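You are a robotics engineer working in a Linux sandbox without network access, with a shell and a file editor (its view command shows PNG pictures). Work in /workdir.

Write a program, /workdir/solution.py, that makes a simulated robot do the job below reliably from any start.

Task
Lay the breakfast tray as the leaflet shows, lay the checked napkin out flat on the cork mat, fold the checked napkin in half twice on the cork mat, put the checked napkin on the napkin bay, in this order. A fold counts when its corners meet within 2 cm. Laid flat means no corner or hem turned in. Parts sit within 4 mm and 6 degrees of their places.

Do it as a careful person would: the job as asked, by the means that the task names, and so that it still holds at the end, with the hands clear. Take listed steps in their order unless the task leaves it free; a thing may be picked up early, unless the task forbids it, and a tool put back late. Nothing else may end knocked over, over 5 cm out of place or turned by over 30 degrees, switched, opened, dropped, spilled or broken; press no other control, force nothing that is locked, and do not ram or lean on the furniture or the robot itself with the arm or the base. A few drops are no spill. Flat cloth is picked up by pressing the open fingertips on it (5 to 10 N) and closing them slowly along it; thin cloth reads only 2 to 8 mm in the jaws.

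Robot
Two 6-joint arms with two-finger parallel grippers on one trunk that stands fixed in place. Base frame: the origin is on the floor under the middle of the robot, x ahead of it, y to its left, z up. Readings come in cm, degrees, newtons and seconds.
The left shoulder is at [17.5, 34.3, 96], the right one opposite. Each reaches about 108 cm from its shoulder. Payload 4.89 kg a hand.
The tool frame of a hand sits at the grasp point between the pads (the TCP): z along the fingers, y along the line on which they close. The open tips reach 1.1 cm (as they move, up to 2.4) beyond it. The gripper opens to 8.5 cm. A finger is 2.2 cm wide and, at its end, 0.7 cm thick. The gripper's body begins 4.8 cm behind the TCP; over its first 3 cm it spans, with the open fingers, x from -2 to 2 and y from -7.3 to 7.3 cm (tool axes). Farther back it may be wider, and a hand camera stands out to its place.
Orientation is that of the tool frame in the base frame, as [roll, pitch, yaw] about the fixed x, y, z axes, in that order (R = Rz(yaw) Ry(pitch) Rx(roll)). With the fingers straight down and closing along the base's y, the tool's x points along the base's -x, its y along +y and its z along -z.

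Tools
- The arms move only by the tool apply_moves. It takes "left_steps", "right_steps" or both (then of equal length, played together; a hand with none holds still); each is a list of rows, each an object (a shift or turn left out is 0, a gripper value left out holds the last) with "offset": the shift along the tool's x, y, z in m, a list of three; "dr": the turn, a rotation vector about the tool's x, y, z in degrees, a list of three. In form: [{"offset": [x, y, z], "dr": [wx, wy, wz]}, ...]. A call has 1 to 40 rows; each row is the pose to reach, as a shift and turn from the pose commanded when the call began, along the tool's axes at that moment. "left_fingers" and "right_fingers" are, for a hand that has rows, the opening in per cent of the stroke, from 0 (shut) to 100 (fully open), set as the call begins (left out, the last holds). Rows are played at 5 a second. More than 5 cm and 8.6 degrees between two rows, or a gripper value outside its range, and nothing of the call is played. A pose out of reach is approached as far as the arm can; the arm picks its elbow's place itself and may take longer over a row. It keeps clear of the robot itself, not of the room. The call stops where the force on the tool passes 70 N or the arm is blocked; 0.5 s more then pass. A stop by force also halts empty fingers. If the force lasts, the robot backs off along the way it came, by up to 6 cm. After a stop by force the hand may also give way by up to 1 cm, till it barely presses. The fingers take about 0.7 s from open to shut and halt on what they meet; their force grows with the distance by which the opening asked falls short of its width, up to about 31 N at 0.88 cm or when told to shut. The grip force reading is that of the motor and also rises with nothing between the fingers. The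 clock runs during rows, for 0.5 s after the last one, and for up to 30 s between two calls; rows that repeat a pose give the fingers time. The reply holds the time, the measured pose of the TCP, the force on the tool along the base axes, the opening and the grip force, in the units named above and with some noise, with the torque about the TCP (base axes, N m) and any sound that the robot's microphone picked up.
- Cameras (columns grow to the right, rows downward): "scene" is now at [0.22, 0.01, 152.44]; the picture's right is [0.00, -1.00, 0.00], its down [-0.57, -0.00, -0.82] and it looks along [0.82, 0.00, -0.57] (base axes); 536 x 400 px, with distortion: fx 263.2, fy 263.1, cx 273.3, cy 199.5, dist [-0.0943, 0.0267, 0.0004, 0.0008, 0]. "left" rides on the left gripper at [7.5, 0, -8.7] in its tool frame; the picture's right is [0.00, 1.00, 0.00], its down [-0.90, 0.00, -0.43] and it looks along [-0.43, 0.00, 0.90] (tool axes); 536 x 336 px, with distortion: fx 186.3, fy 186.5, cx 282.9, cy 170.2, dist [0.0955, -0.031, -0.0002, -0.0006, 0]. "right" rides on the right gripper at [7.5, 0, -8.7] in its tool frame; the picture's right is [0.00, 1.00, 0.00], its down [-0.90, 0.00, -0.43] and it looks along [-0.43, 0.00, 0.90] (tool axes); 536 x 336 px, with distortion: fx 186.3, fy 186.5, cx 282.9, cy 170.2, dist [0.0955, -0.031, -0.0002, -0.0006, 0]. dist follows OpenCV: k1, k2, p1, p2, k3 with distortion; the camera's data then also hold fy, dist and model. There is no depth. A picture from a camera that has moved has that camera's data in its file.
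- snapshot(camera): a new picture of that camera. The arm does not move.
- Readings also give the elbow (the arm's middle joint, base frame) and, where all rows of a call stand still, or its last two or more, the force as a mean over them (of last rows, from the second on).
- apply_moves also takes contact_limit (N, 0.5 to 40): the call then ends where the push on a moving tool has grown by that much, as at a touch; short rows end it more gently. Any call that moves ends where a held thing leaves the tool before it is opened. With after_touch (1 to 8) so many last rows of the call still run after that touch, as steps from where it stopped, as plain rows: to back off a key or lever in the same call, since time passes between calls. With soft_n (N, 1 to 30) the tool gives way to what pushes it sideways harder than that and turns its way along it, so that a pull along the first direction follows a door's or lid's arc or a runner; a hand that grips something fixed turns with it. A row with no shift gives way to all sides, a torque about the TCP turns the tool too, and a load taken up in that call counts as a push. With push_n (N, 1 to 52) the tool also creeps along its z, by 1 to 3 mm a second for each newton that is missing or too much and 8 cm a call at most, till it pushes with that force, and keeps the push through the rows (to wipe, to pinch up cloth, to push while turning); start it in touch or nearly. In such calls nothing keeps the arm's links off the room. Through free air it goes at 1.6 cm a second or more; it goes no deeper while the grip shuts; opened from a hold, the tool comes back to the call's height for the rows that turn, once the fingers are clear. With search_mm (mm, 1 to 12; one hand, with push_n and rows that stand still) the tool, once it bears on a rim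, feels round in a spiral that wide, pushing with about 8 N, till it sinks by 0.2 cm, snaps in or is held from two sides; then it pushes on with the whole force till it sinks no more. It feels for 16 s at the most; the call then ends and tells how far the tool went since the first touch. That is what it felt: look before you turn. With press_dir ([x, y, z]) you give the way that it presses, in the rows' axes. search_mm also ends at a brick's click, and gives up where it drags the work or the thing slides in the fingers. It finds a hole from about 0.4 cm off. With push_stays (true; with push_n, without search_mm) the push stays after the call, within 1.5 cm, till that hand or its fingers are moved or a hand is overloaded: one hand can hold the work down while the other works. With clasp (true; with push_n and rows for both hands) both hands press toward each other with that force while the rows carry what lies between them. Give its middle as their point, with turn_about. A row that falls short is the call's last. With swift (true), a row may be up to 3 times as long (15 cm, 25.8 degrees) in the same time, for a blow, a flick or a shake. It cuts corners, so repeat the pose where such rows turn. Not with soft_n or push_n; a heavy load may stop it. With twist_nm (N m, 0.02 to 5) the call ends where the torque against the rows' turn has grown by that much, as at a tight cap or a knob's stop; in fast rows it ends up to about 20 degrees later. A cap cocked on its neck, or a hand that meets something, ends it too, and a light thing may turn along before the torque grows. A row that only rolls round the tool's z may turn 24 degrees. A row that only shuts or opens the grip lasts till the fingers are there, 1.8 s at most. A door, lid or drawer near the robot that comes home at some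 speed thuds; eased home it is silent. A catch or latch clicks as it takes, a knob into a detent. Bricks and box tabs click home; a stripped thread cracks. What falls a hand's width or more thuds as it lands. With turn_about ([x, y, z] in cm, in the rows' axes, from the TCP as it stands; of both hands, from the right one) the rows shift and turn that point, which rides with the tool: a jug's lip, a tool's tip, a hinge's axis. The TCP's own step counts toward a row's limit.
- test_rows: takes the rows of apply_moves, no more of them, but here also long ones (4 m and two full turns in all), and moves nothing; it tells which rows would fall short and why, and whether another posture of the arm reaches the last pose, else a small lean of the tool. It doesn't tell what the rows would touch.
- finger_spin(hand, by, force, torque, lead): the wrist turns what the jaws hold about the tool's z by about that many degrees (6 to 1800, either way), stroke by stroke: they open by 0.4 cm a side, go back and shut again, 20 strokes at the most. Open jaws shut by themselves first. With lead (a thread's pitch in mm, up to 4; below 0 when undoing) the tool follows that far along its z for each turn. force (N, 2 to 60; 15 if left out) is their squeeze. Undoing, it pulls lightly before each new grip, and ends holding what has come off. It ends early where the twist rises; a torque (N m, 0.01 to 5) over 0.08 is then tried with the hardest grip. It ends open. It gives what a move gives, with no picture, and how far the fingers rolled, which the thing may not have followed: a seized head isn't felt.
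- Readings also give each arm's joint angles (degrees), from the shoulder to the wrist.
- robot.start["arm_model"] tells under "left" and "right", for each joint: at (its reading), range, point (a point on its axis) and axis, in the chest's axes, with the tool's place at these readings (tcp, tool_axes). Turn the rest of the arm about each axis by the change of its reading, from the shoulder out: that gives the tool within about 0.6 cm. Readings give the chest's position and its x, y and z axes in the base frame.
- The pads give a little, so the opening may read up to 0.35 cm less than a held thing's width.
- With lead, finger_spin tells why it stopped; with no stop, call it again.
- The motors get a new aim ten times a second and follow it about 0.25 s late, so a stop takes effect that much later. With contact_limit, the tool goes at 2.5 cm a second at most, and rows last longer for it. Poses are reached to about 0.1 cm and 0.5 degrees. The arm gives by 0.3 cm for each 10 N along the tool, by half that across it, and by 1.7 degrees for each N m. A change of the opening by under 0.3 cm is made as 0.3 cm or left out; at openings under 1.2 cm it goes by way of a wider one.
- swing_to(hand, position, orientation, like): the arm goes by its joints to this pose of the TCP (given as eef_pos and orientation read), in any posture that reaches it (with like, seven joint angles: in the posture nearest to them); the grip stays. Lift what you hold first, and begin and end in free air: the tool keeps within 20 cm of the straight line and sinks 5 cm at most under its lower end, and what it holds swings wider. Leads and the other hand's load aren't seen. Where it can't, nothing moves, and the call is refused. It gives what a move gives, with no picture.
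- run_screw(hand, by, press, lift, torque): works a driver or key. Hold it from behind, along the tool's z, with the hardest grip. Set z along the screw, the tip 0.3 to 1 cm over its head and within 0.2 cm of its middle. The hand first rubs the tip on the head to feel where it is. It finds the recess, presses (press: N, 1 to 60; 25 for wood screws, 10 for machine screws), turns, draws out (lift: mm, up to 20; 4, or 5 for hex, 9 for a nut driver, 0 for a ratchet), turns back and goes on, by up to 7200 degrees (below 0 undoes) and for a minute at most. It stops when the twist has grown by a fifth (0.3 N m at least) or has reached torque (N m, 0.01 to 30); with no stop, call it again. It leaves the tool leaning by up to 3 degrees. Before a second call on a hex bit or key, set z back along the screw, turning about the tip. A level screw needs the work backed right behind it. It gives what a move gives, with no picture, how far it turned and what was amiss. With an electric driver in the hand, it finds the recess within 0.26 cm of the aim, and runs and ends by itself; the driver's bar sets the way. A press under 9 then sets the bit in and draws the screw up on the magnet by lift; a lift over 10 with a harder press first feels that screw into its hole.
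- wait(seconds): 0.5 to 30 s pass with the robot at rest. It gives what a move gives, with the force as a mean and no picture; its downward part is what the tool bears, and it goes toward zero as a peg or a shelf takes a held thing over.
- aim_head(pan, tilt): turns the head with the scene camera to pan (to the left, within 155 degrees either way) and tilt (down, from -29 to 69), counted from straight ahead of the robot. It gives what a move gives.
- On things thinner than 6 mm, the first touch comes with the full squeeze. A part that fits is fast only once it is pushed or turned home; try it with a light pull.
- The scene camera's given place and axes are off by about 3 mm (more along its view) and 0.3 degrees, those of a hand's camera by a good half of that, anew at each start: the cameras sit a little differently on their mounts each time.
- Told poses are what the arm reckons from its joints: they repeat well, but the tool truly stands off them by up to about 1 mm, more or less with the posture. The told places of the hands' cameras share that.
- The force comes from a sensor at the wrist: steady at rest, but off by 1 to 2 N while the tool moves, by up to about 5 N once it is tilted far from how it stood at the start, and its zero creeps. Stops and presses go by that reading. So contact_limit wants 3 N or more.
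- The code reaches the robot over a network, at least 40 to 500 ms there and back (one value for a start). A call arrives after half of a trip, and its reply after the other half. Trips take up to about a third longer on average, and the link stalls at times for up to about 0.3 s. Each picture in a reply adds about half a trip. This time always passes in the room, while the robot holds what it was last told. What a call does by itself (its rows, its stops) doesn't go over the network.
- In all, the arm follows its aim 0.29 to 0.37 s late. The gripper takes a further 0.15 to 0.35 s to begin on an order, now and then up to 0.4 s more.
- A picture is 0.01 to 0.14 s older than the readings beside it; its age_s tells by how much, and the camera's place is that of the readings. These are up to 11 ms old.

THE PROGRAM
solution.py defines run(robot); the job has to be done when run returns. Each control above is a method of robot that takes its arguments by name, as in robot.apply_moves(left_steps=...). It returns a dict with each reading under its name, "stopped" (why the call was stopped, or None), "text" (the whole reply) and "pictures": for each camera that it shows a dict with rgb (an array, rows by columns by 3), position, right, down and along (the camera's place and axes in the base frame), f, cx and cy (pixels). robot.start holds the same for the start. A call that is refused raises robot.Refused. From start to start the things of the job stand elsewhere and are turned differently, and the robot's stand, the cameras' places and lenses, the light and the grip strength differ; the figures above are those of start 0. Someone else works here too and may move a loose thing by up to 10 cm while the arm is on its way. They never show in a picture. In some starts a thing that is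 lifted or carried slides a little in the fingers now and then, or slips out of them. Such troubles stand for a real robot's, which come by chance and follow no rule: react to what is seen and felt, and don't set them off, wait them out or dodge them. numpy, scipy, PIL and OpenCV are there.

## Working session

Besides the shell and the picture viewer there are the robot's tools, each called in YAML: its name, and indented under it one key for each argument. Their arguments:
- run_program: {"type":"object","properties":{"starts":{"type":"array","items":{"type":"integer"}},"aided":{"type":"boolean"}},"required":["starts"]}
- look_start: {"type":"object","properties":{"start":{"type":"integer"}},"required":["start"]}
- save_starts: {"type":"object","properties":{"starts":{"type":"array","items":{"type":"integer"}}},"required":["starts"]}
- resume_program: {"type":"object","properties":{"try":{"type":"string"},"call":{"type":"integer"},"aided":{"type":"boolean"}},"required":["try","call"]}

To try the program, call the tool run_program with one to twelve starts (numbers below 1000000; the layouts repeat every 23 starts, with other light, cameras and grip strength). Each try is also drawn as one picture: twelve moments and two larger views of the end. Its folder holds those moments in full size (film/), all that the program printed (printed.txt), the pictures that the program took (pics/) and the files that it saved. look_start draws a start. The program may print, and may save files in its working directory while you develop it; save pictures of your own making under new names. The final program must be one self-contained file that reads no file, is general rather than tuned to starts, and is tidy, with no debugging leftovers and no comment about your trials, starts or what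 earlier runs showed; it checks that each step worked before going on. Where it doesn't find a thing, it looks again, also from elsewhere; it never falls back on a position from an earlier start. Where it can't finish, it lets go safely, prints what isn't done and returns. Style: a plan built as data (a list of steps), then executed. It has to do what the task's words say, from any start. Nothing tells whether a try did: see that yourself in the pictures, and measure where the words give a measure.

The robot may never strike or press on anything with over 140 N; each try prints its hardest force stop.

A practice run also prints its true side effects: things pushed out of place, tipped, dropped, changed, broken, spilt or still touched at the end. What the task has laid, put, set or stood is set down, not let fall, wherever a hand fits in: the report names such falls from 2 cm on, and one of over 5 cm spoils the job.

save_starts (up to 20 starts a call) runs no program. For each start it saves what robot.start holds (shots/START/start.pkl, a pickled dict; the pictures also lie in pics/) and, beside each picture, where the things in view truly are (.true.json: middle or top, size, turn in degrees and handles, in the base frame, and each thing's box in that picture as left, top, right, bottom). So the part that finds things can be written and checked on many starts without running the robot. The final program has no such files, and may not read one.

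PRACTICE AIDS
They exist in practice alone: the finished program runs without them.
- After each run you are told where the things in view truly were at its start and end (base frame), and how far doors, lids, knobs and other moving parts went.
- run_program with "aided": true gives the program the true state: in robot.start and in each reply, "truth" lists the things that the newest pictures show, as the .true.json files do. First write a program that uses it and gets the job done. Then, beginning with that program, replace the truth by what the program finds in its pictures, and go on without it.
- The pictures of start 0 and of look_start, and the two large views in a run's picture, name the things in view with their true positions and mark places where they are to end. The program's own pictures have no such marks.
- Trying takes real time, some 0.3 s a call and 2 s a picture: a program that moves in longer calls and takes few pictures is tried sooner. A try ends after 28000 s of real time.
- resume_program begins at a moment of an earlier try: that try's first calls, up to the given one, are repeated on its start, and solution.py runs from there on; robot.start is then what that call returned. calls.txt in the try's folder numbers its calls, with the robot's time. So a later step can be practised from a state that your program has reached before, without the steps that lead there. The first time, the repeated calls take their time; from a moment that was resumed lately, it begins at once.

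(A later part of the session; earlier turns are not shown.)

View /workdir/tmp/z.png

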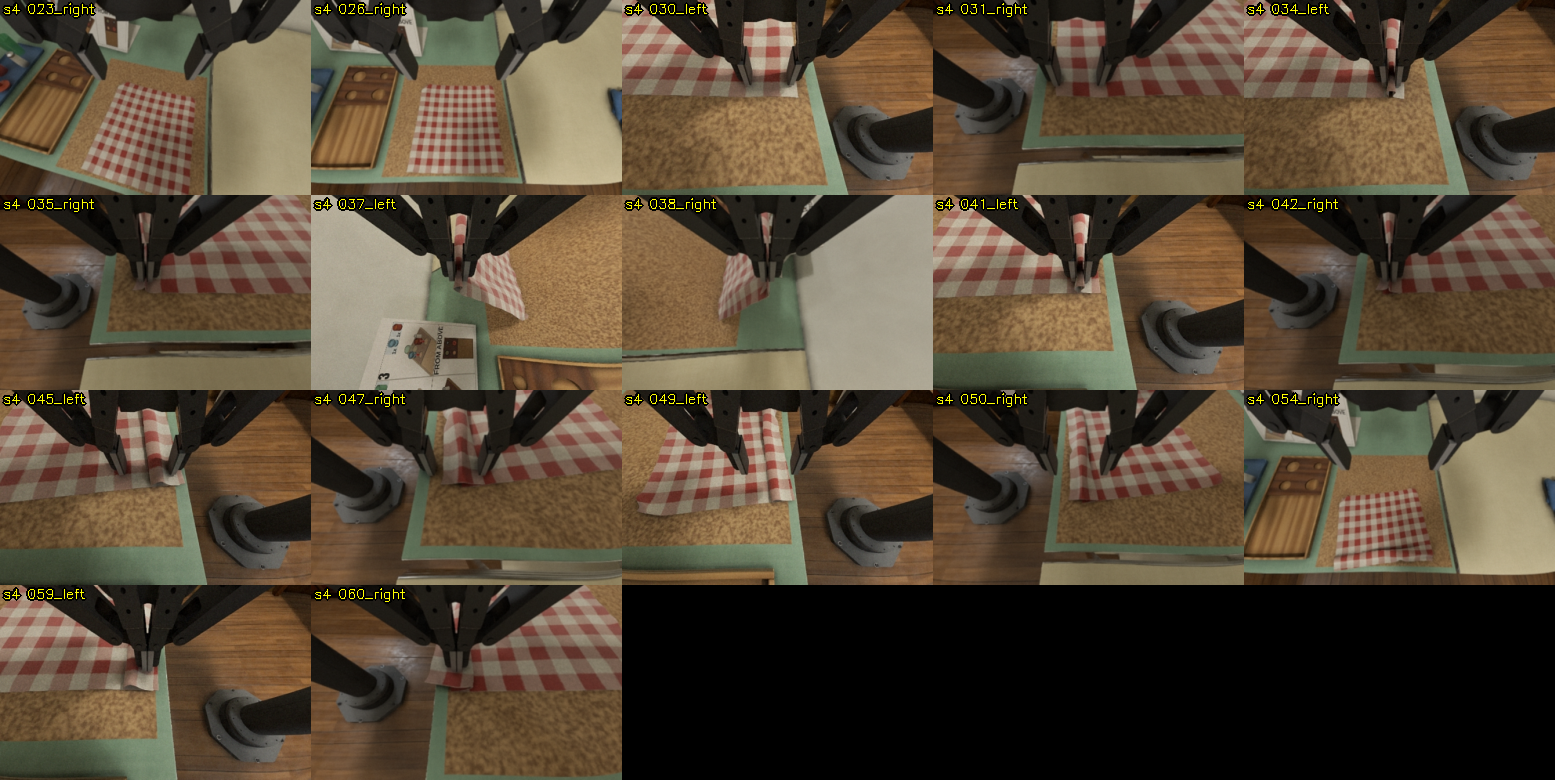

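```bash
cd /workdir; ls; ls dev runs; wc -l dev/*.py; cat dev/base.py
```

```text
__pycache__
dev
pics
runs
shots
solution.py
start0
tmp
dev:
base.py
cloth.py
e1.py
e10.py
e11.py
e2.py
e3.py
e4.py
e5.py
e6.py
e7.py
e8.py
e9.py
ex.py
kin.py
mk.sh
sheet.py
t1.py
ut.py
viewrun.py
vis.py
zoom.py

runs:
002_start1
004_start0
005_start0
006_start0
007_start0
007_start1
007_start2
007_start3
007_start4
007_start5
008_start10
008_start11
008_start12
008_start13
008_start6
008_start7
008_start8
008_start9
009_start0
009_start13
009_start15
009_start2
009_start4
009_start7
010_start7
011_start7
012_start7
013_start7
014_start7
015_start4
016_start4
017_start4
018_start4
  225 dev/base.py
  232 dev/cloth.py
   23 dev/e1.py
   34 dev/e10.py
   38 dev/e11.py
   25 dev/e2.py
   27 dev/e3.py
   24 dev/e4.py
    8 dev/e5.py
   32 dev/e6.py
   52 dev/e7.py
   36 dev/e8.py
   41 dev/e9.py
   36 dev/ex.py
   19 dev/kin.py
   18 dev/sheet.py
   14 dev/t1.py
   57 dev/ut.py
   10 dev/viewrun.py
  139 dev/vis.py
   15 dev/zoom.py
 1105 total
import numpy as np
import cv2
from scipy import ndimage, optimize
from scipy.spatial.transform import Rotation as Rot

# Lengths are in cm, angles in degrees, places in the base frame.
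HANDS = ("left", "right")
SIDE = {"left": 1.0, "right": -1.0}
UP = np.array([0.0, 0.0, 1.0])
ARM_BASE, ARM_OFFSET, WRIST_LINK, HAND_LINK, ARM_REACH = np.array([6.0, 42.0, 96.0]), 13.4, 10.0, 24.2, 80.3
STROKE, CAMERA = 8.5, np.array([7.5, 0.0, -8.7])
FINGERS_DOWN = np.diag([-1.0, 1.0, -1.0])


class Trouble(Exception):
    """A step did not work."""


# ---------------------------------------------------------------- geometry

def unit(deg):
    return np.stack([np.cos(np.radians(deg)), np.sin(np.radians(deg))], -1)


def heading(v):
    return float(np.degrees(np.arctan2(v[1], v[0])))


def wrap(angle, about=0.0, period=360.0):
    return (angle - about + period / 2) % period - period / 2 + about


def length(v):
    return np.linalg.norm(v, axis=-1)


def ramp(v, lo, hi):
    return np.clip((v - lo) / (hi - lo), 0, 1)


def pose(place, yaw=0.0, lean=(0.0, 0.0)):
    """A pose is [x, y, z, yaw, lean x, lean y]: fingers down, turned by yaw, then tipped toward lean."""
    return np.r_[place, yaw, lean].astype(float)


def axes(q):
    return (Rot.from_rotvec([q[5], -q[4], 0], degrees=True) * Rot.from_euler("z", q[3], degrees=True)).as_matrix() @ FINGERS_DOWN


def moved(q, by):
    return q + np.r_[by, np.zeros(6 - len(by))]


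def radial(hand, p):
    """Heading from an arm's base to a point."""
    return heading([p[0] - ARM_BASE[0], p[1] - SIDE[hand] * ARM_BASE[1]])


def reaches(hand, q, limit=ARM_REACH):
    z = axes(q)[:, 2]
    wrist = q[:3] - HAND_LINK * z - ARM_BASE * [1, SIDE[hand], 1]
    pan = heading(wrist) + SIDE[hand] * np.degrees(np.arcsin(min(1.0, ARM_OFFSET / length(wrist[:2]))))
    across = np.r_[unit(pan + 90), 0]
    link = np.cross(z, across)
    wrist = wrist - WRIST_LINK * link / length(link)
    return length(wrist - across * (wrist @ across)) < limit and abs(q[3] - pan) < 165


def leaning(hand, place, yaw, level_tips=False, most=70):
    """The most upright pose that the arm reaches there, or None; level_tips keeps both tips at one height."""
    way = radial(hand, place)
    if level_tips:
        way = wrap(yaw, way, 180)
    poses = (pose(place, yaw, tilt * unit(way)) for tilt in np.arange(0, most + 1, 2.0))
    return next((q for q in poses if reaches(hand, q)), None)


def tip_reach(gap):
    """How far the fingertips stand out beyond the TCP."""
    return 2.4 - 1.3 * (gap / STROKE) ** 2.5


# ---------------------------------------------------------------- cameras

class Picture:
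    def __init__(self, data, hands=()):
        self.rgb = np.ascontiguousarray(data["rgb"], np.uint8)
        self.pos = np.array(data["position"], float)
        u, _, vt = np.linalg.svd(np.array([data["right"], data["down"], data["along"]], float))
        self.R = u @ vt
        self.K = np.array([[data["f"], 0, data["cx"]], [0, data.get("fy", data["f"]), data["cy"]], [0, 0, 1.0]])
        self.dist = np.array(data.get("dist", np.zeros(5)), float)
        self.free = np.zeros(self.rgb.shape[:2], np.uint8)
        self.free[2:-2, 2:-2] = 1
        for q, gap in hands:
            self.blank_hand(q[:3], axes(q), gap)

    def project(self, points):
        c = (np.asarray(points, float) - self.pos) @ self.R.T
        x, y = (c[..., k] / np.maximum(c[..., 2], 1e-3) for k in (0, 1))
        r2 = x * x + y * y
        k1, k2, p1, p2, k3 = self.dist
        gain = 1 + r2 * (k1 + r2 * (k2 + r2 * k3))
        u = x * gain + 2 * p1 * x * y + p2 * (r2 + 2 * x * x)
        v = y * gain + p1 * (r2 + 2 * y * y) + 2 * p2 * x * y
        pixels = np.stack([u * self.K[0, 0] + self.K[0, 2], v * self.K[1, 1] + self.K[1, 2]], -1)
        pixels[r2 > 3.0] = -1e3
        return pixels

    def blank_hand(self, p, r, gap):
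        """Marks the pixels that a gripper covers."""
        def block(*levels):
            return np.array([[s * x, y, z] for x, y0, y1, z in levels for s in (-1, 1) for y in (y0, y1)])
        g, tip = gap / 2, tip_reach(gap) + 0.2
        finger = [block((1.3, g - 0.2, g + 1.0, tip), (1.4, g - 0.2, g + 2.0, tip - 4.0)),
                  block((2.1, g + 0.2, g + 3.2, tip - 3.6), (2.1, 0.6, 5.0 + 0.6 * g, -6.5), (2.1, 0.6, 5.5, -9.0))]
        blocks = finger + [f * [1, -1, 1] for f in finger] + [block((3.6, -4.5, 4.5, -5.2), (4.0, -4.5, 4.5, -9.0))]
        if length(self.pos - p - r @ CAMERA) > 1.5:
            blocks.append(block((7.5, -5, 5, -7.0), (7.5, -5, 5, -30.0)) + [2.5, 0, 0])
        mix = np.linspace(0, 1, 7)[:, None, None, None]
        for b in blocks:
            pixels = self.project(p + (b[:, None] * mix + b[None] * (1 - mix)).reshape(-1, 3) @ r.T)
            pixels = pixels[pixels[:, 0] > -999]
            if len(pixels) > 2:
                cv2.fillConvexPoly(self.free, cv2.convexHull(pixels.astype(np.int32)), 0)


# ---------------------------------------------------------------- motion

class Body:
    """The robot, moved by poses in the base frame."""

    def __init__(self, robot):
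        self.robot, self.last = robot, dict(robot.start)
        self.yaw = {hand: 0.0 for hand in HANDS}

    def call(self, control, **args):
        try:
            self.last.update(getattr(self.robot, control)(**args))
        except self.robot.Refused as refusal:
            raise Trouble(f"{control} was refused: {refusal}") from None

    def at(self, hand):
        r = Rot.from_euler("xyz", self.last[hand + "_orientation"], degrees=True).as_matrix()
        lean = np.degrees(np.arccos(np.clip(-r[2, 2], -1, 1))) * unit(heading(r[:, 2]))
        turn = axes(pose(np.zeros(3), 0, lean)).T @ r
        self.yaw[hand] = wrap(-heading(turn[:, 0]), self.yaw[hand])
        return pose(self.last[hand + "_eef_pos"], self.yaw[hand], lean)

    def gap(self, hand):
        return self.last[hand + "_finger_gap"]

    def force(self, hand):
        return np.array(self.last[hand + "_ft_force"], float)

    def snap(self, camera):
        self.call("snapshot", camera=camera)
        return Picture(self.last["pictures"][camera], [(self.at(h), self.gap(h)) for h in HANDS])

    def play(self, rows, gaps=None, **options):
        """Plays up to 40 poses for each hand in rows."""
        for hand, poses in rows.items():
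            q0 = self.at(hand)
            r0 = axes(q0)
            options[hand + "_steps"] = [
                {"offset": (r0.T @ (q[:3] - q0[:3]) / 100).tolist(),
                 "dr": Rot.from_matrix(r0.T @ axes(q)).as_rotvec(degrees=True).tolist()} for q in poses]
            if gaps and hand in gaps:
                options[hand + "_fingers"] = float(np.clip(100 * gaps[hand] / STROKE, 0, 100))
            self.yaw[hand] = (q0[3] + poses[-1][3]) / 2
        self.call("apply_moves", **options)
        return self.last["stopped"]

    def go(self, ways, gaps=None, step=4.5, rest=0, **options):
        """Moves hands together through their lists of poses; returns why the move was stopped, or None."""
        ways = {h: np.atleast_2d(w) for h, w in ways.items()}
        rows = {h: [self.at(h)] for h in ways}
        for leg in range(max(len(w) for w in ways.values())):
            ends = {h: (rows[h][-1], w[min(leg, len(w) - 1)]) for h, w in ways.items()}
            n = int(np.ceil(max(max(length(b[:3] - a[:3]) / step, length(b[3:] - a[3:]) / 7.5, 1e-3)
                                for a, b in ends.values())))
            for h, (a, b) in ends.items():
                rows[h] += [a + (b - a) * k / n for k in range(1, n + 1)]
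        rows = {h: r[1:] + r[-1:] * rest for h, r in rows.items()}
        for first in range(0, len(next(iter(rows.values()))), 38):
            part = {h: r[first:first + 38] for h, r in rows.items()}
            if self.play(part, gaps if first == 0 else None, **options):
                return self.last["stopped"]
            if "push_n" not in options and any(length(self.at(h)[:3] - r[-1][:3]) > 0.9 for h, r in part.items()):
                return "the arm fell short"
        return None

    def move(self, ways, gaps=None, **options):
        """Like go, for moves that nothing should stop."""
        stop = self.go(ways, gaps, **options)
        if stop:
            raise Trouble(stop)

    def stay(self, hands, gap=None, rows=2, **options):
        gaps = None if gap is None else {h: gap for h in hands}
        return self.play({h: [self.at(h)] * rows for h in hands}, gaps, **options)

    def raise_to(self, hands, z):
        low = {h: moved(self.at(h), (z - self.at(h)[2]) * UP) for h in hands if self.at(h)[2] < z - 0.5}
        return self.go({h: within_reach(h, q) for h, q in low.items()}) if low else None


def within_reach(hand, q):
    """The pose, leaned further if the arm needs that."""
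    way = unit(radial(hand, q))
    for extra in np.arange(0, 60, 2.0):
        if reaches(hand, q + np.r_[0, 0, 0, 0, extra * way]):
            return q + np.r_[0, 0, 0, 0, extra * way]
    raise Trouble(f"the {hand} arm does not reach {q[:3].round()}")


def view_pose(hand, target, distance, yaw=None, least=-10):
    """A pose from which the hand's camera sees the target clear of the fingers, from as steeply as it can."""
    yaw = 0.7 * radial(hand, target) if yaw is None else yaw
    for tilt in np.arange(least, 50, 2.0):
        q = pose(target, yaw, tilt * unit(yaw))
        q[:3] -= distance * axes(pose(target, yaw, (tilt + 9.5) * unit(yaw)))[:, 2] + axes(q) @ CAMERA
        if reaches(hand, q):
            break
    return q
```

```bash
cd /workdir; cat dev/vis.py; cat dev/ex.py
```

```text
# ---------------------------------------------------------------- seeing the napkin

TABLE_Z, MAT_HALF, NAPKIN, CHECK = 74.0, 21.5, 31.2, 1.95


class TopView:
    """A picture redrawn as a map of a level plane: rows along x, columns along y."""

    def __init__(self, pic, centre, half, z=TABLE_Z, res=0.1):
        self.pic, self.res, self.origin = pic, res, np.asarray(centre, float)[:2] - half
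        steps = np.arange(0, 2 * half, res)
        self.xy = self.origin + np.stack(np.meshgrid(steps, steps, indexing="ij"), -1)
        px = pic.project(np.dstack([self.xy, np.full(self.xy.shape[:2], z)])).astype(np.float32)
        self.rgb = cv2.remap(pic.rgb, px[..., 0], px[..., 1], cv2.INTER_LINEAR)
        self.seen = cv2.remap(pic.free, px[..., 0], px[..., 1], cv2.INTER_NEAREST) > 0
        log = np.log(cv2.GaussianBlur(self.rgb.astype(np.float32), (0, 0), 0.1 / res) + 5)
        self.red, self.yellow, self.light = log[..., 0] - log[..., 1], log[..., 1] - log[..., 2], log.mean(-1)

    def at(self, layer, xy):
        ij = (np.asarray(xy) - self.origin) / self.res
        return ndimage.map_coordinates(layer, [ij[..., 0], ij[..., 1]], order=1, mode="nearest", output=float)

    def square(self, centre, half):
        return (np.abs(self.xy - np.asarray(centre)[:2]) < half).all(-1)

    def outline(self, mask):
        found = cv2.findContours(mask.astype(np.uint8), cv2.RETR_EXTERNAL, cv2.CHAIN_APPROX_NONE)[0]
        return self.origin + max(found, key=cv2.contourArea)[:, 0, ::-1] * self.res


class Corner:
    def __init__(self, tip, edges, kind, score, clean):
        self.tip, self.edges, self.kind, self.score, self.clean = tip, edges, kind, score, clean
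        inward = (edges / np.linalg.norm(edges, axis=1, keepdims=True)).sum(0)
        self.inward = inward / np.linalg.norm(inward)


class ClothView(TopView):
    """The napkin on the cork mat: its outline, its checks and its free corners."""

    def __init__(self, pic, mat, centre=None, half=30.0, res=0.1):
        super().__init__(pic, mat if centre is None else centre, half, res=res)
        on_mat = self.square(mat, MAT_HALF - 0.5)
        ground = on_mat & self.seen
        self.cloth = np.zeros_like(ground)
        self.area = 0.0
        if ground.sum() < 500:
            return
        cork = ground & (self.yellow > np.percentile(self.yellow[ground], 92) - 0.17)
        self.red -= np.median(self.red[cork])
        self.yellow -= np.median(self.yellow[cork])
        self.light -= np.median(self.light[cork])
        self.cover = np.where(on_mat, ramp(self.yellow, -0.08, -0.26),
                              ramp(self.yellow, -0.22, -0.31) * ramp(self.red, -0.42, -0.33))
        self.cover = np.maximum(self.cover, ramp(self.red, 0.25, 0.4) * (self.yellow < -0.05)) * self.seen
        solid = ndimage.binary_opening(self.cover > 0.5, iterations=int(round(0.2 / res)))
        labels, n = ndimage.label(solid)
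        reds = ndimage.sum((self.red > 0.35) & self.square(mat, MAT_HALF + 1), labels, np.arange(1, n + 1)) * res ** 2
        if n and reds.max() > 1.0:
            near = ndimage.binary_dilation(labels == 1 + np.argmax(reds), iterations=int(round(0.3 / res)))
            self.cloth = ndimage.binary_fill_holes(near & (self.cover > 0.5))
            self.area = self.cloth.sum() * res ** 2
            self.middle = self.xy[self.cloth].mean(0)
        inside = np.where(ndimage.binary_erosion(self.cloth), 1.0, self.cover * ndimage.binary_dilation(self.cloth))
        white, red = ramp(self.red, -0.07, -0.19), ramp(self.red, 0.15, 0.35)
        self.tones = [white * inside, (1 - white - red) * inside, red * inside]
        self.bare = np.where(self.seen, 1 - inside, 0.4)

    def wave(self, headings, about=None, within=None):
        """The stripes that run across each heading: their strength and their phase at the point about."""
        use = self.cloth & self.seen
        if within:
            use &= length(self.xy - about) < within
        skip = max(1, int(0.3 / self.res))
        use, xy, red = (a[::skip, ::skip] for a in (use, self.xy, self.red))
        if use.sum() < 20:
            return np.zeros(np.shape(headings), complex)
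        along = (xy[use] - (self.middle if about is None else about)) @ unit(headings).T
        return (red[use] - red[use].mean()) @ np.exp(-1j * np.pi * along / CHECK) / use.sum()

    def grain(self, about=None, within=None):
        """The heading of the checks' lines that is nearest to straight ahead."""
        best = 0.0
        for steps in (np.arange(-45, 45, 1.5), np.arange(-1.5, 1.5, 0.1)):
            strength = sum(abs(self.wave(best + steps + k, about, within)) for k in (0, 90))
            best += steps[np.argmax(strength)]
        return best

    def on_line(self, point, way, within=5.0):
        """The point, shifted along the heading way onto the nearest line between two rows of checks."""
        phase = np.degrees(np.angle(self.wave(np.array(way), point, within)))
        return point - wrap(phase + 90, 0, 180) / 180 * CHECK * unit(way)

    def peaks(self, span=1.5, widest=128.0):
        """Sharp points of the outline, each with the headings of its two sides."""
        if not self.area:
            return []
        line = ndimage.gaussian_filter1d(self.outline(self.cloth), 0.1 / self.res, axis=0, mode="wrap")
        k = int(span / self.res / 1.15)
        back, ahead = np.roll(line, k, 0) - line, np.roll(line, -k, 0) - line
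        cos = (back * ahead).sum(1) / (np.linalg.norm(back, axis=1) * np.linalg.norm(ahead, axis=1) + 1e-9)
        cos[self.at(self.cloth.astype(float), line + (back + ahead) / 3) < 0.5] = -1
        best = (cos == ndimage.maximum_filter1d(cos, k + 1, mode="wrap")) & (cos > np.cos(np.radians(widest)))
        return [(line[i], heading(back[i]), heading(ahead[i])) for i in np.flatnonzero(best)]

    def corners(self):
        """Fits the pattern of a corner (two by two checks with bare ground around) to every peak."""
        ticks = (np.arange(2)[:, None] + [0.15, 0.5, 0.85]).ravel()
        inner = np.stack(np.meshgrid(ticks, ticks), -1).reshape(-1, 2)
        rim = np.array([[s, t] for s in np.r_[-0.2, ticks] for t in (-0.14, -0.35)])
        outer = np.vstack([rim, rim[:, ::-1]])
        w_in, w_out = np.exp(-0.45 * inner.sum(1)), np.exp(-0.7 * outer.max(1))
        odd = inner.astype(int)
        patterns = [(odd[:, 0] ^ i) + (odd[:, 1] ^ j) for i in (0, 1) for j in (0, 1)]

        def rate(q):
            edges = CHECK * q[:, 4:6, None] * unit(q[:, 2:4])
            at_in, at_out = (q[:, None, :2] + pts @ edges for pts in (inner, outer))
            tones = np.stack([self.at(t, at_in) for t in self.tones])
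            match = np.stack([tones[p, :, np.arange(len(p))].T @ w_in for p in patterns]) / w_in.sum()
            bare = self.at(self.bare, at_out) @ w_out / w_out.sum()
            skew = np.abs(np.cos(np.radians(q[:, 2] - q[:, 3])))
            strain = ((q[:, 4:6] - 1) ** 2).sum(1) + 0.6 * skew ** 2
            return match.max(0) * bare - 0.45 * strain, match.argmax(0), bare, edges

        rng = np.random.default_rng(0)
        found = []
        for tip, one, two in self.peaks():
            q = np.r_[tip, one, two, 1, 1]
            for spread in (1, 1, 0.7, 0.5, 0.3, 0.2):
                tries = np.vstack([q, q + rng.normal(size=(90, 6)) * spread * [0.12, 0.12, 6, 6, 0.08, 0.08]])
                score, kind, bare, edges = rate(tries)
                i = np.argmax(score)
                q = tries[i]
            found.append(Corner(q[:2], edges[i], (0, 1, 1, 2)[kind[i]], score[i], bare[i]))
        found.sort(key=lambda c: -c.score)
        return [c for i, c in enumerate(found) if all(np.linalg.norm(c.tip - d.tip) > 1.5 for d in found[:i])]

import time, json, builtins, traceback
_LOG=open('log.txt','w')
_B=[None]
def log(*a):
    a=[np.round(x,2).tolist() if isinstance(x,(np.ndarray,float,np.floating)) else x for x in a]
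    builtins.print(f"[{_B[0].last.get('t')} c{_B[0].n}]" if _B[0] else '',*a,file=_LOG,flush=True)
TRUTHS=[]
_init=Body.__init__
def init_log(self,robot):
    _init(self,robot); _B[0]=self; self.n=0; self.T={t['name']:t for t in robot.start.get('truth') or []}
Body.__init__=init_log
_call=Body.call
def call_log(self,c,**a):
    self.n+=1
    _call(self,c,**a)
    self.T.update({t['name']:t for t in self.last.get('truth') or []})
    if c!='snapshot' and self.last['stopped']: log('   stop:',self.last['stopped'][:110])
Body.call=call_log
_snap=Body.snap
def snap_log(self,cam):
    p=_snap(self,cam)
    TRUTHS.append(dict(cam=cam,n=self.n,t=self.last.get('t'),truth=self.last.get('truth'),gap={h:self.gap(h) for h in HANDS},q={h:self.at(h).tolist() for h in HANDS}))
    json.dump(TRUTHS,open('truths.json','w'))
    return p
Body.snap=snap_log
_go=Body.go
def go_log(self,ways,*a,**k):
    r=_go(self,ways,*a,**k)
    if r=='the arm fell short': log('   SHORT',{h:(np.atleast_2d(w)[-1].round(1).tolist(),self.at(h).round(1).tolist()) for h,w in ways.items()},[l for l in self.last['text'].split('\n') if ':' not in l[:26]][:2])
    return r
Body.go=go_log
def rep(tag,hs=HANDS):
    b=_B[0]; n=b.T.get('checked napkin')
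    s=' | '.join(f"{h[0]} {b.at(h).round(1).tolist()} F{b.last[h+'_ft_force']} g{b.gap(h)}/{b.last[h+'_grip_force']}".replace(', ',',') for h in hs)
    log(f"{tag}: {s}", str(n['own_corners']).replace(' ','')+f" {n['lies_open']}" if n else '')
```

```bash
cd /workdir; cat dev/cloth.py; cat dev/e10.py; cat dev/e5.py
```

```text
# ---------------------------------------------------------------- handling the napkin

PINCH_GAP, PINCH_INSET, PINCH_PUSH, PINCH_Z = 3.4, 1.3, 7.0, 2.65
GOOD_CORNER = 0.76


def other(hand):
    return HANDS[1 - HANDS.index(hand)]


class NapkinWork:
    def __init__(self, body, mat):
        self.body, self.mat = body, np.asarray(mat, float)[:2]
        self.place = self.mat + [-4.5, -2.0]

    def on_mat(self, dx, dy, height):
        return np.r_[self.mat + [dx, dy], TABLE_Z + height]

    def park(self, hand):
        return pose(self.on_mat(-27, 36 * SIDE[hand], 24), 0)

    def look(self, hand, target, distance, with_other=None, yaw=None):
        ways = {hand: view_pose(hand, np.r_[target[:2], TABLE_Z], distance, yaw)}
        if with_other is not None:
            ways[other(hand)] = with_other
        self.body.move(ways, {hand: STROKE}, rest=1)
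        return ClothView(self.body.snap(hand), self.mat)

    def survey(self):
        self.body.raise_to(HANDS, TABLE_Z + 12)
        view = self.look("right", self.place - [2.5, 0], 43, self.park("left"), 0)
        rep(f"survey {view.area:.0f}", [])
        return view

    def pinch_pose(self, hand, spot, yaw, slack=0):
        """The pose that pinches at a spot, as near to the yaw as the arm allows, or None."""
        options = []
        for turn in np.arange(-slack, slack + 1, 10.0):
            q = leaning(hand, np.r_[spot, TABLE_Z + 8], yaw + turn, level_tips=True, most=32)
            if q is not None:
                options.append((abs(turn) + 1.5 * length(q[4:]), turn, q))
        return self.tips_at(min(options, key=lambda o: o[:2])[2], spot) if options else None

    @staticmethod
    def tips_at(q, spot, height=0.0):
        """The pose with the lowest edge of the shut fingertips over a spot."""
        r, tilt = axes(q), length(q[4:])
        edge = -1.1 * np.sign(r[2, 0]) * min(1.0, tilt / 12) * r[:, 0]
        return np.r_[np.r_[spot, TABLE_Z + height + PINCH_Z - 2.4] - 2.4 * r[:, 2] - edge, q[3:]]

    def tips(self, hand):
        q = self.body.at(hand)
        return q[:2] - self.tips_at(q, np.zeros(2))[:2]

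    def holds(self, hand):
        return 0.04 < self.body.gap(hand) < 1.5

    def pinch(self, poses, gap=PINCH_GAP):
        body = self.body
        body.move({h: [moved(q, 5 * UP), moved(q, 0.4 * UP)] for h, q in poses.items()}, {h: gap for h in poses}, step=3, rest=1)
        body.stay(poses, rows=4, push_n=PINCH_PUSH)
        rep("pushed", list(poses))
        body.stay(poses, 0, rows=5, push_n=PINCH_PUSH)
        body.go({h: moved(body.at(h), 1.5 * UP) for h in poses})
        rep("pinched", list(poses))
        return all(self.holds(h) for h in poses)

    def let_go(self, hands):
        body = self.body
        body.stay(hands, 3.0, rows=4)
        rep("opened", list(hands))
        body.go({h: within_reach(h, moved(body.at(h), 9 * UP)) for h in hands}, step=3)

    def aim_at(self, grips, clearance=7.0):
        """Hovers over the corners and looks again; grips maps a hand to (corner, yaw, slack)."""
        poses = {h: self.pinch_pose(h, c.tip + PINCH_INSET * c.inward, yaw, slack) for h, (c, yaw, slack) in grips.items()}
        if any(q is None for q in poses.values()):
            return None
        self.body.move({h: within_reach(h, moved(q, clearance * UP)) for h, q in poses.items()}, {h: STROKE for h in poses}, rest=1)
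        for h, (c, yaw, slack) in grips.items():
            view = ClothView(self.body.snap(h), self.mat, c.tip, 12.0, 0.07)
            near = [d for d in view.corners() if length(d.tip - c.tip) < 2.0]
            log("aim", h, c.tip, c.score, [(d.tip.round(2).tolist(), round(d.score, 2)) for d in near])
            if near:
                c.tip, c.inward = near[0].tip, near[0].inward if near[0].score > 0.6 else c.inward
            poses[h] = self.tips_at(poses[h], c.tip + PINCH_INSET * c.inward)
        return poses

    def take(self, grips, clearance=7.0):
        poses = self.aim_at(grips, clearance)
        return poses is not None and self.pinch(poses)

    def corner_grip(self, hand, corner, partner=None):
        """The jaws close along the corner's diagonal, turned so that the hem to the partner stays untwisted."""
        yaw = heading(corner.inward) + 90
        if partner is None:
            return corner, wrap(yaw, radial(hand, corner.tip), 180), 90
        yaw = wrap(wrap(yaw, heading(partner - corner.tip), 180), radial(hand, corner.tip))
        return corner, yaw, 40

    def pull_over_edge(self):
        """The right hand hangs the napkin in front of the table and draws it over the table's edge."""
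        body = self.body
        way = [(-14, 4, 30), (-29, 15, 32), (-29, 15, 21), (-14, 3, 14), (10, -15, 5)]
        body.move({"right": within_reach("right", moved(body.at("right"), 12 * UP))})
        body.move({"right": [leaning("right", self.on_mat(*p), 45) for p in way], "left": self.park("left")}, step=4)
        rep("pulled", ["right"])

    def lay_down(self, span=None):
        """Both hands hang the napkin out in front of the table and draw it over the edge onto the mat."""
        body = self.body
        ends = {h: self.tips(h) for h in HANDS}
        width = length(ends["left"] - ends["right"])
        middle, turn = (ends["left"] + ends["right"]) / 2, heading(ends["left"] - ends["right"])
        yaws = {h: body.at(h)[3] for h in HANDS}

        def pair(centre, height, width, across=90.0, share=1.0):
            return {h: self.held(h, centre + SIDE[h] * width / 2 * unit(across), height,
                                 yaws[h] + share * (-50 * SIDE[h] - yaws[h])) for h in HANDS}

        def along(pairs):
            return {h: [p[h] for p in pairs] for h in HANDS}

        front = np.array([self.mat[0] - 29, self.place[1]])
        width = min(width, span or width)
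        body.move(along([pair(middle, 12, width, turn, 0)] + [
            pair(middle + s * (front - middle), 12 + 20 * min(1, 1.5 * s), width - 1, turn + s * (90 - turn), s)
            for s in (0.33, 0.67, 1.0)]))
        rep("hung")
        body.go(pair(front, 32, 40), contact_limit=3.0, step=1.0)
        rep("taut")
        width = length(self.tips("left") - self.tips("right")) - 0.8
        log("width", width)
        far = self.place + [NAPKIN / 2 - 1.5, min(0, 13.5 - width / 2)]
        body.move(along([pair(front, 32, width), pair(front, 20, width), pair(front + [14, 0], 12, width),
                         pair(far - [6, 0], 3, width), pair(far, 0.5, width)]), step=3.5, rest=1)
        rep("laid")
        return width

    def held(self, hand, spot, height, yaw):
        q = leaning(hand, np.r_[spot, TABLE_Z + height + PINCH_Z], yaw, level_tips=height < 5)
        if q is None:
            q = within_reach(hand, pose(np.r_[spot, TABLE_Z + height + PINCH_Z], yaw))
        return self.tips_at(q, spot, height)

    def neighbours(self, corners):
        """The best two corners that share a hem and that the two hands can take, left one first."""
        pairs = []
        for a in corners:
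            for b in corners:
                apart = a.tip - b.tip
                if (a.kind + b.kind) % 2 and 19 < length(apart) < NAPKIN + 2 and apart[1] > 0.5 * length(apart):
                    grips = {"left": self.corner_grip("left", a, b.tip), "right": self.corner_grip("right", b, a.tip)}
                    if all(self.pinch_pose(h, c.tip, yaw, slack) is not None for h, (c, yaw, slack) in grips.items()):
                        pairs.append((a.score + b.score - 0.004 * (a.tip[0] + b.tip[0]), len(pairs), grips))
        return max(pairs)[2] if pairs else None

    def square(self, view):
        """The four corners if the napkin lies flat, else None."""
        corners = [c for c in view.corners() if c.score > 0.7][:4]
        log("corners", [("WPR"[c.kind], c.tip.round(1).tolist(), round(c.score, 2)) for c in view.corners()[:5]])
        if len(corners) < 4 or view.area < 0.94 * NAPKIN ** 2:
            return None
        corners.sort(key=lambda c: heading(c.tip - view.middle))
        sides = [length(corners[k].tip - corners[k - 1].tip) for k in range(4)]
        log("sides", np.array(sides))
        return corners if min(sides) > NAPKIN - 1.3 else None

    def spread(self):
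        body = self.body
        for attempt in range(6):
            view = self.survey()
            square = self.square(view)
            if square:
                return square
            try:
                grips = self.neighbours([c for c in view.corners() if c.score > GOOD_CORNER])
                if grips:
                    if self.take(grips):
                        self.lay_down(NAPKIN - 5)
                else:
                    self.open_heap(view)
            except Trouble as e:
                log("trouble", str(e))
            busy = [h for h in HANDS if body.gap(h) < 1.5]
            if busy:
                self.let_go(busy)
        return None

    def open_heap(self, view):
        body = self.body
        view = self.look("right", view.middle, 25)
        grips = [self.corner_grip("right", c) for c in view.corners()]
        grips = [g for g in grips if self.pinch_pose("right", g[0].tip, g[1], g[2]) is not None]
        if not self.take({"right": grips[0]}, 9.0):
            return
        self.pull_over_edge()
        keeper = "right"
        for round_ in range(2):
            helper, held = other(keeper), self.tips(keeper)
            view = self.look(helper, self.mat + [-10, 2 * SIDE[helper]], 33)
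            corners = view.corners()
            log("area", view.area, [("WPR"[c.kind], c.tip.round(1).tolist(), round(c.score, 2), round(length(c.tip - held))) for c in corners[:5]])
            line = view.outline(view.cloth)
            reach = length(line - held)
            good = [c for c in corners if c.score > GOOD_CORNER and 20 < length(c.tip - held) < 31]
            if round_ and view.area > 0.8 * NAPKIN ** 2:
                return
            if good:
                grip = self.corner_grip(helper, good[0], held if round_ else None)
                if reach.max() < 34 and not round_:
                    keeper = helper
            elif round_:
                return
            elif reach.max() > 35:
                axis = (view.middle - held) / length(view.middle - held)
                aside = (line - held) @ [axis[1], -axis[0]] - 10 * ((reach < 26) | (line[:, 0] < self.mat[0] - 20))
                tip = line[np.argmax(aside)]
                inward = view.xy[view.cloth & (length(view.xy - tip) < 4)].mean(0) - tip
                grip = self.corner_grip(helper, Corner(tip, np.array([inward, inward]), 1, 0, 0))
            else:
                far = [c for c in corners if length(c.tip - held) > reach.max() - 4]
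                grip, keeper = self.corner_grip(helper, far[0]), helper
            log("second", helper, grip[0].tip, "keeper", keeper)
            if not self.take({helper: grip}):
                return
            self.lay_down()
            if round_:
                return
            self.let_go([other(keeper)])

def run(robot):
    b = Body(robot)
    b.snap('scene')
    M=np.array(b.T['napkin bay']['top'])[:2]+[8.4,-34.5]
    w=NapkinWork(b,M)
    def shots(tag,hs=HANDS):
        for h in hs: b.snap(h)
        rep(tag,hs)
    def along(ps): return {h:[p[h] for p in ps] for h in HANDS}
    def fold(mid,g,half,lean,gap,end,g1):
        def pair(c,g,z,half=half): return {h:within_reach(h,w.tips_at(pose(np.zeros(3),g-90*SIDE[h],lean*unit(g-90*SIDE[h])),c+SIDE[h]*half*unit(g+90),z)) for h in HANDS}
        b.move(pair(mid,g,12,max(half,12)),{h:8.5 for h in HANDS})
        b.move(pair(mid,g,6),rest=1)
        qs=pair(mid,g,0)
        for h in HANDS:
            spot=mid+SIDE[h]*half*unit(g+90)
            c=ClothView(b.snap(h),M,spot,12,0.07); s=c.on_line(spot,g,4); log('line',spot,s); qs[h]=w.tips_at(qs[h],s)
        b.move({h:[moved(q,3*UP),moved(q,(0.2-2.4+tip_reach(gap))*UP)] for h,q in qs.items()},{h:gap for h in HANDS},step=3,rest=1)
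        b.stay(HANDS,rows=4,push_n=7); rep('pushed'); b.stay(HANDS,0,rows=5,push_n=7); shots('shut')
        d=unit(g1)
        b.move(along([pair(mid,g,3),pair(mid,g,10),pair((mid+end-14*d)/2,(g+g1)/2,16),pair(end-14*d,g1,17)]),{h:0 for h in HANDS},step=3,rest=2); shots('hung')
        b.move(along([pair(end+s*d,g1,z) for s,z in [(-13,13),(-9,9),(-4,4),(0,0.8)]]),step=2,rest=1); shots('laid')
        b.stay(HANDS,4,rows=5)
        b.move(along([pair(end,g1,8),pair(end,g1,14,max(half,14))])); rep('clear')
    try:
        v=w.survey()
        g=v.grain(); mid=v.on_line(v.on_line(v.middle,g,12),g+90,12)
        fold(mid,g,13.3,0,5.2,M+[-5.5,-2]+5.5*unit(45),45)
        v=w.survey()
        g=wrap(v.grain(),-45,90); mid=v.on_line(v.middle,g,12); log('strip',g,mid)
        fold(mid,g,5.6,14,7.0,M+[-2,-2],0)
        v=w.survey(); w.look('right',v.middle,22,yaw=0)
    except Exception: print(traceback.format_exc()[-300:])

def run(robot):
    b = Body(robot)
    M=np.array(b.T['napkin bay']['top'])+[8.4,-34.5,-0.6]
    w=NapkinWork(b,M)
    try:
        print(w.spread() is not None)
    except Exception: print(traceback.format_exc()[-600:])
```

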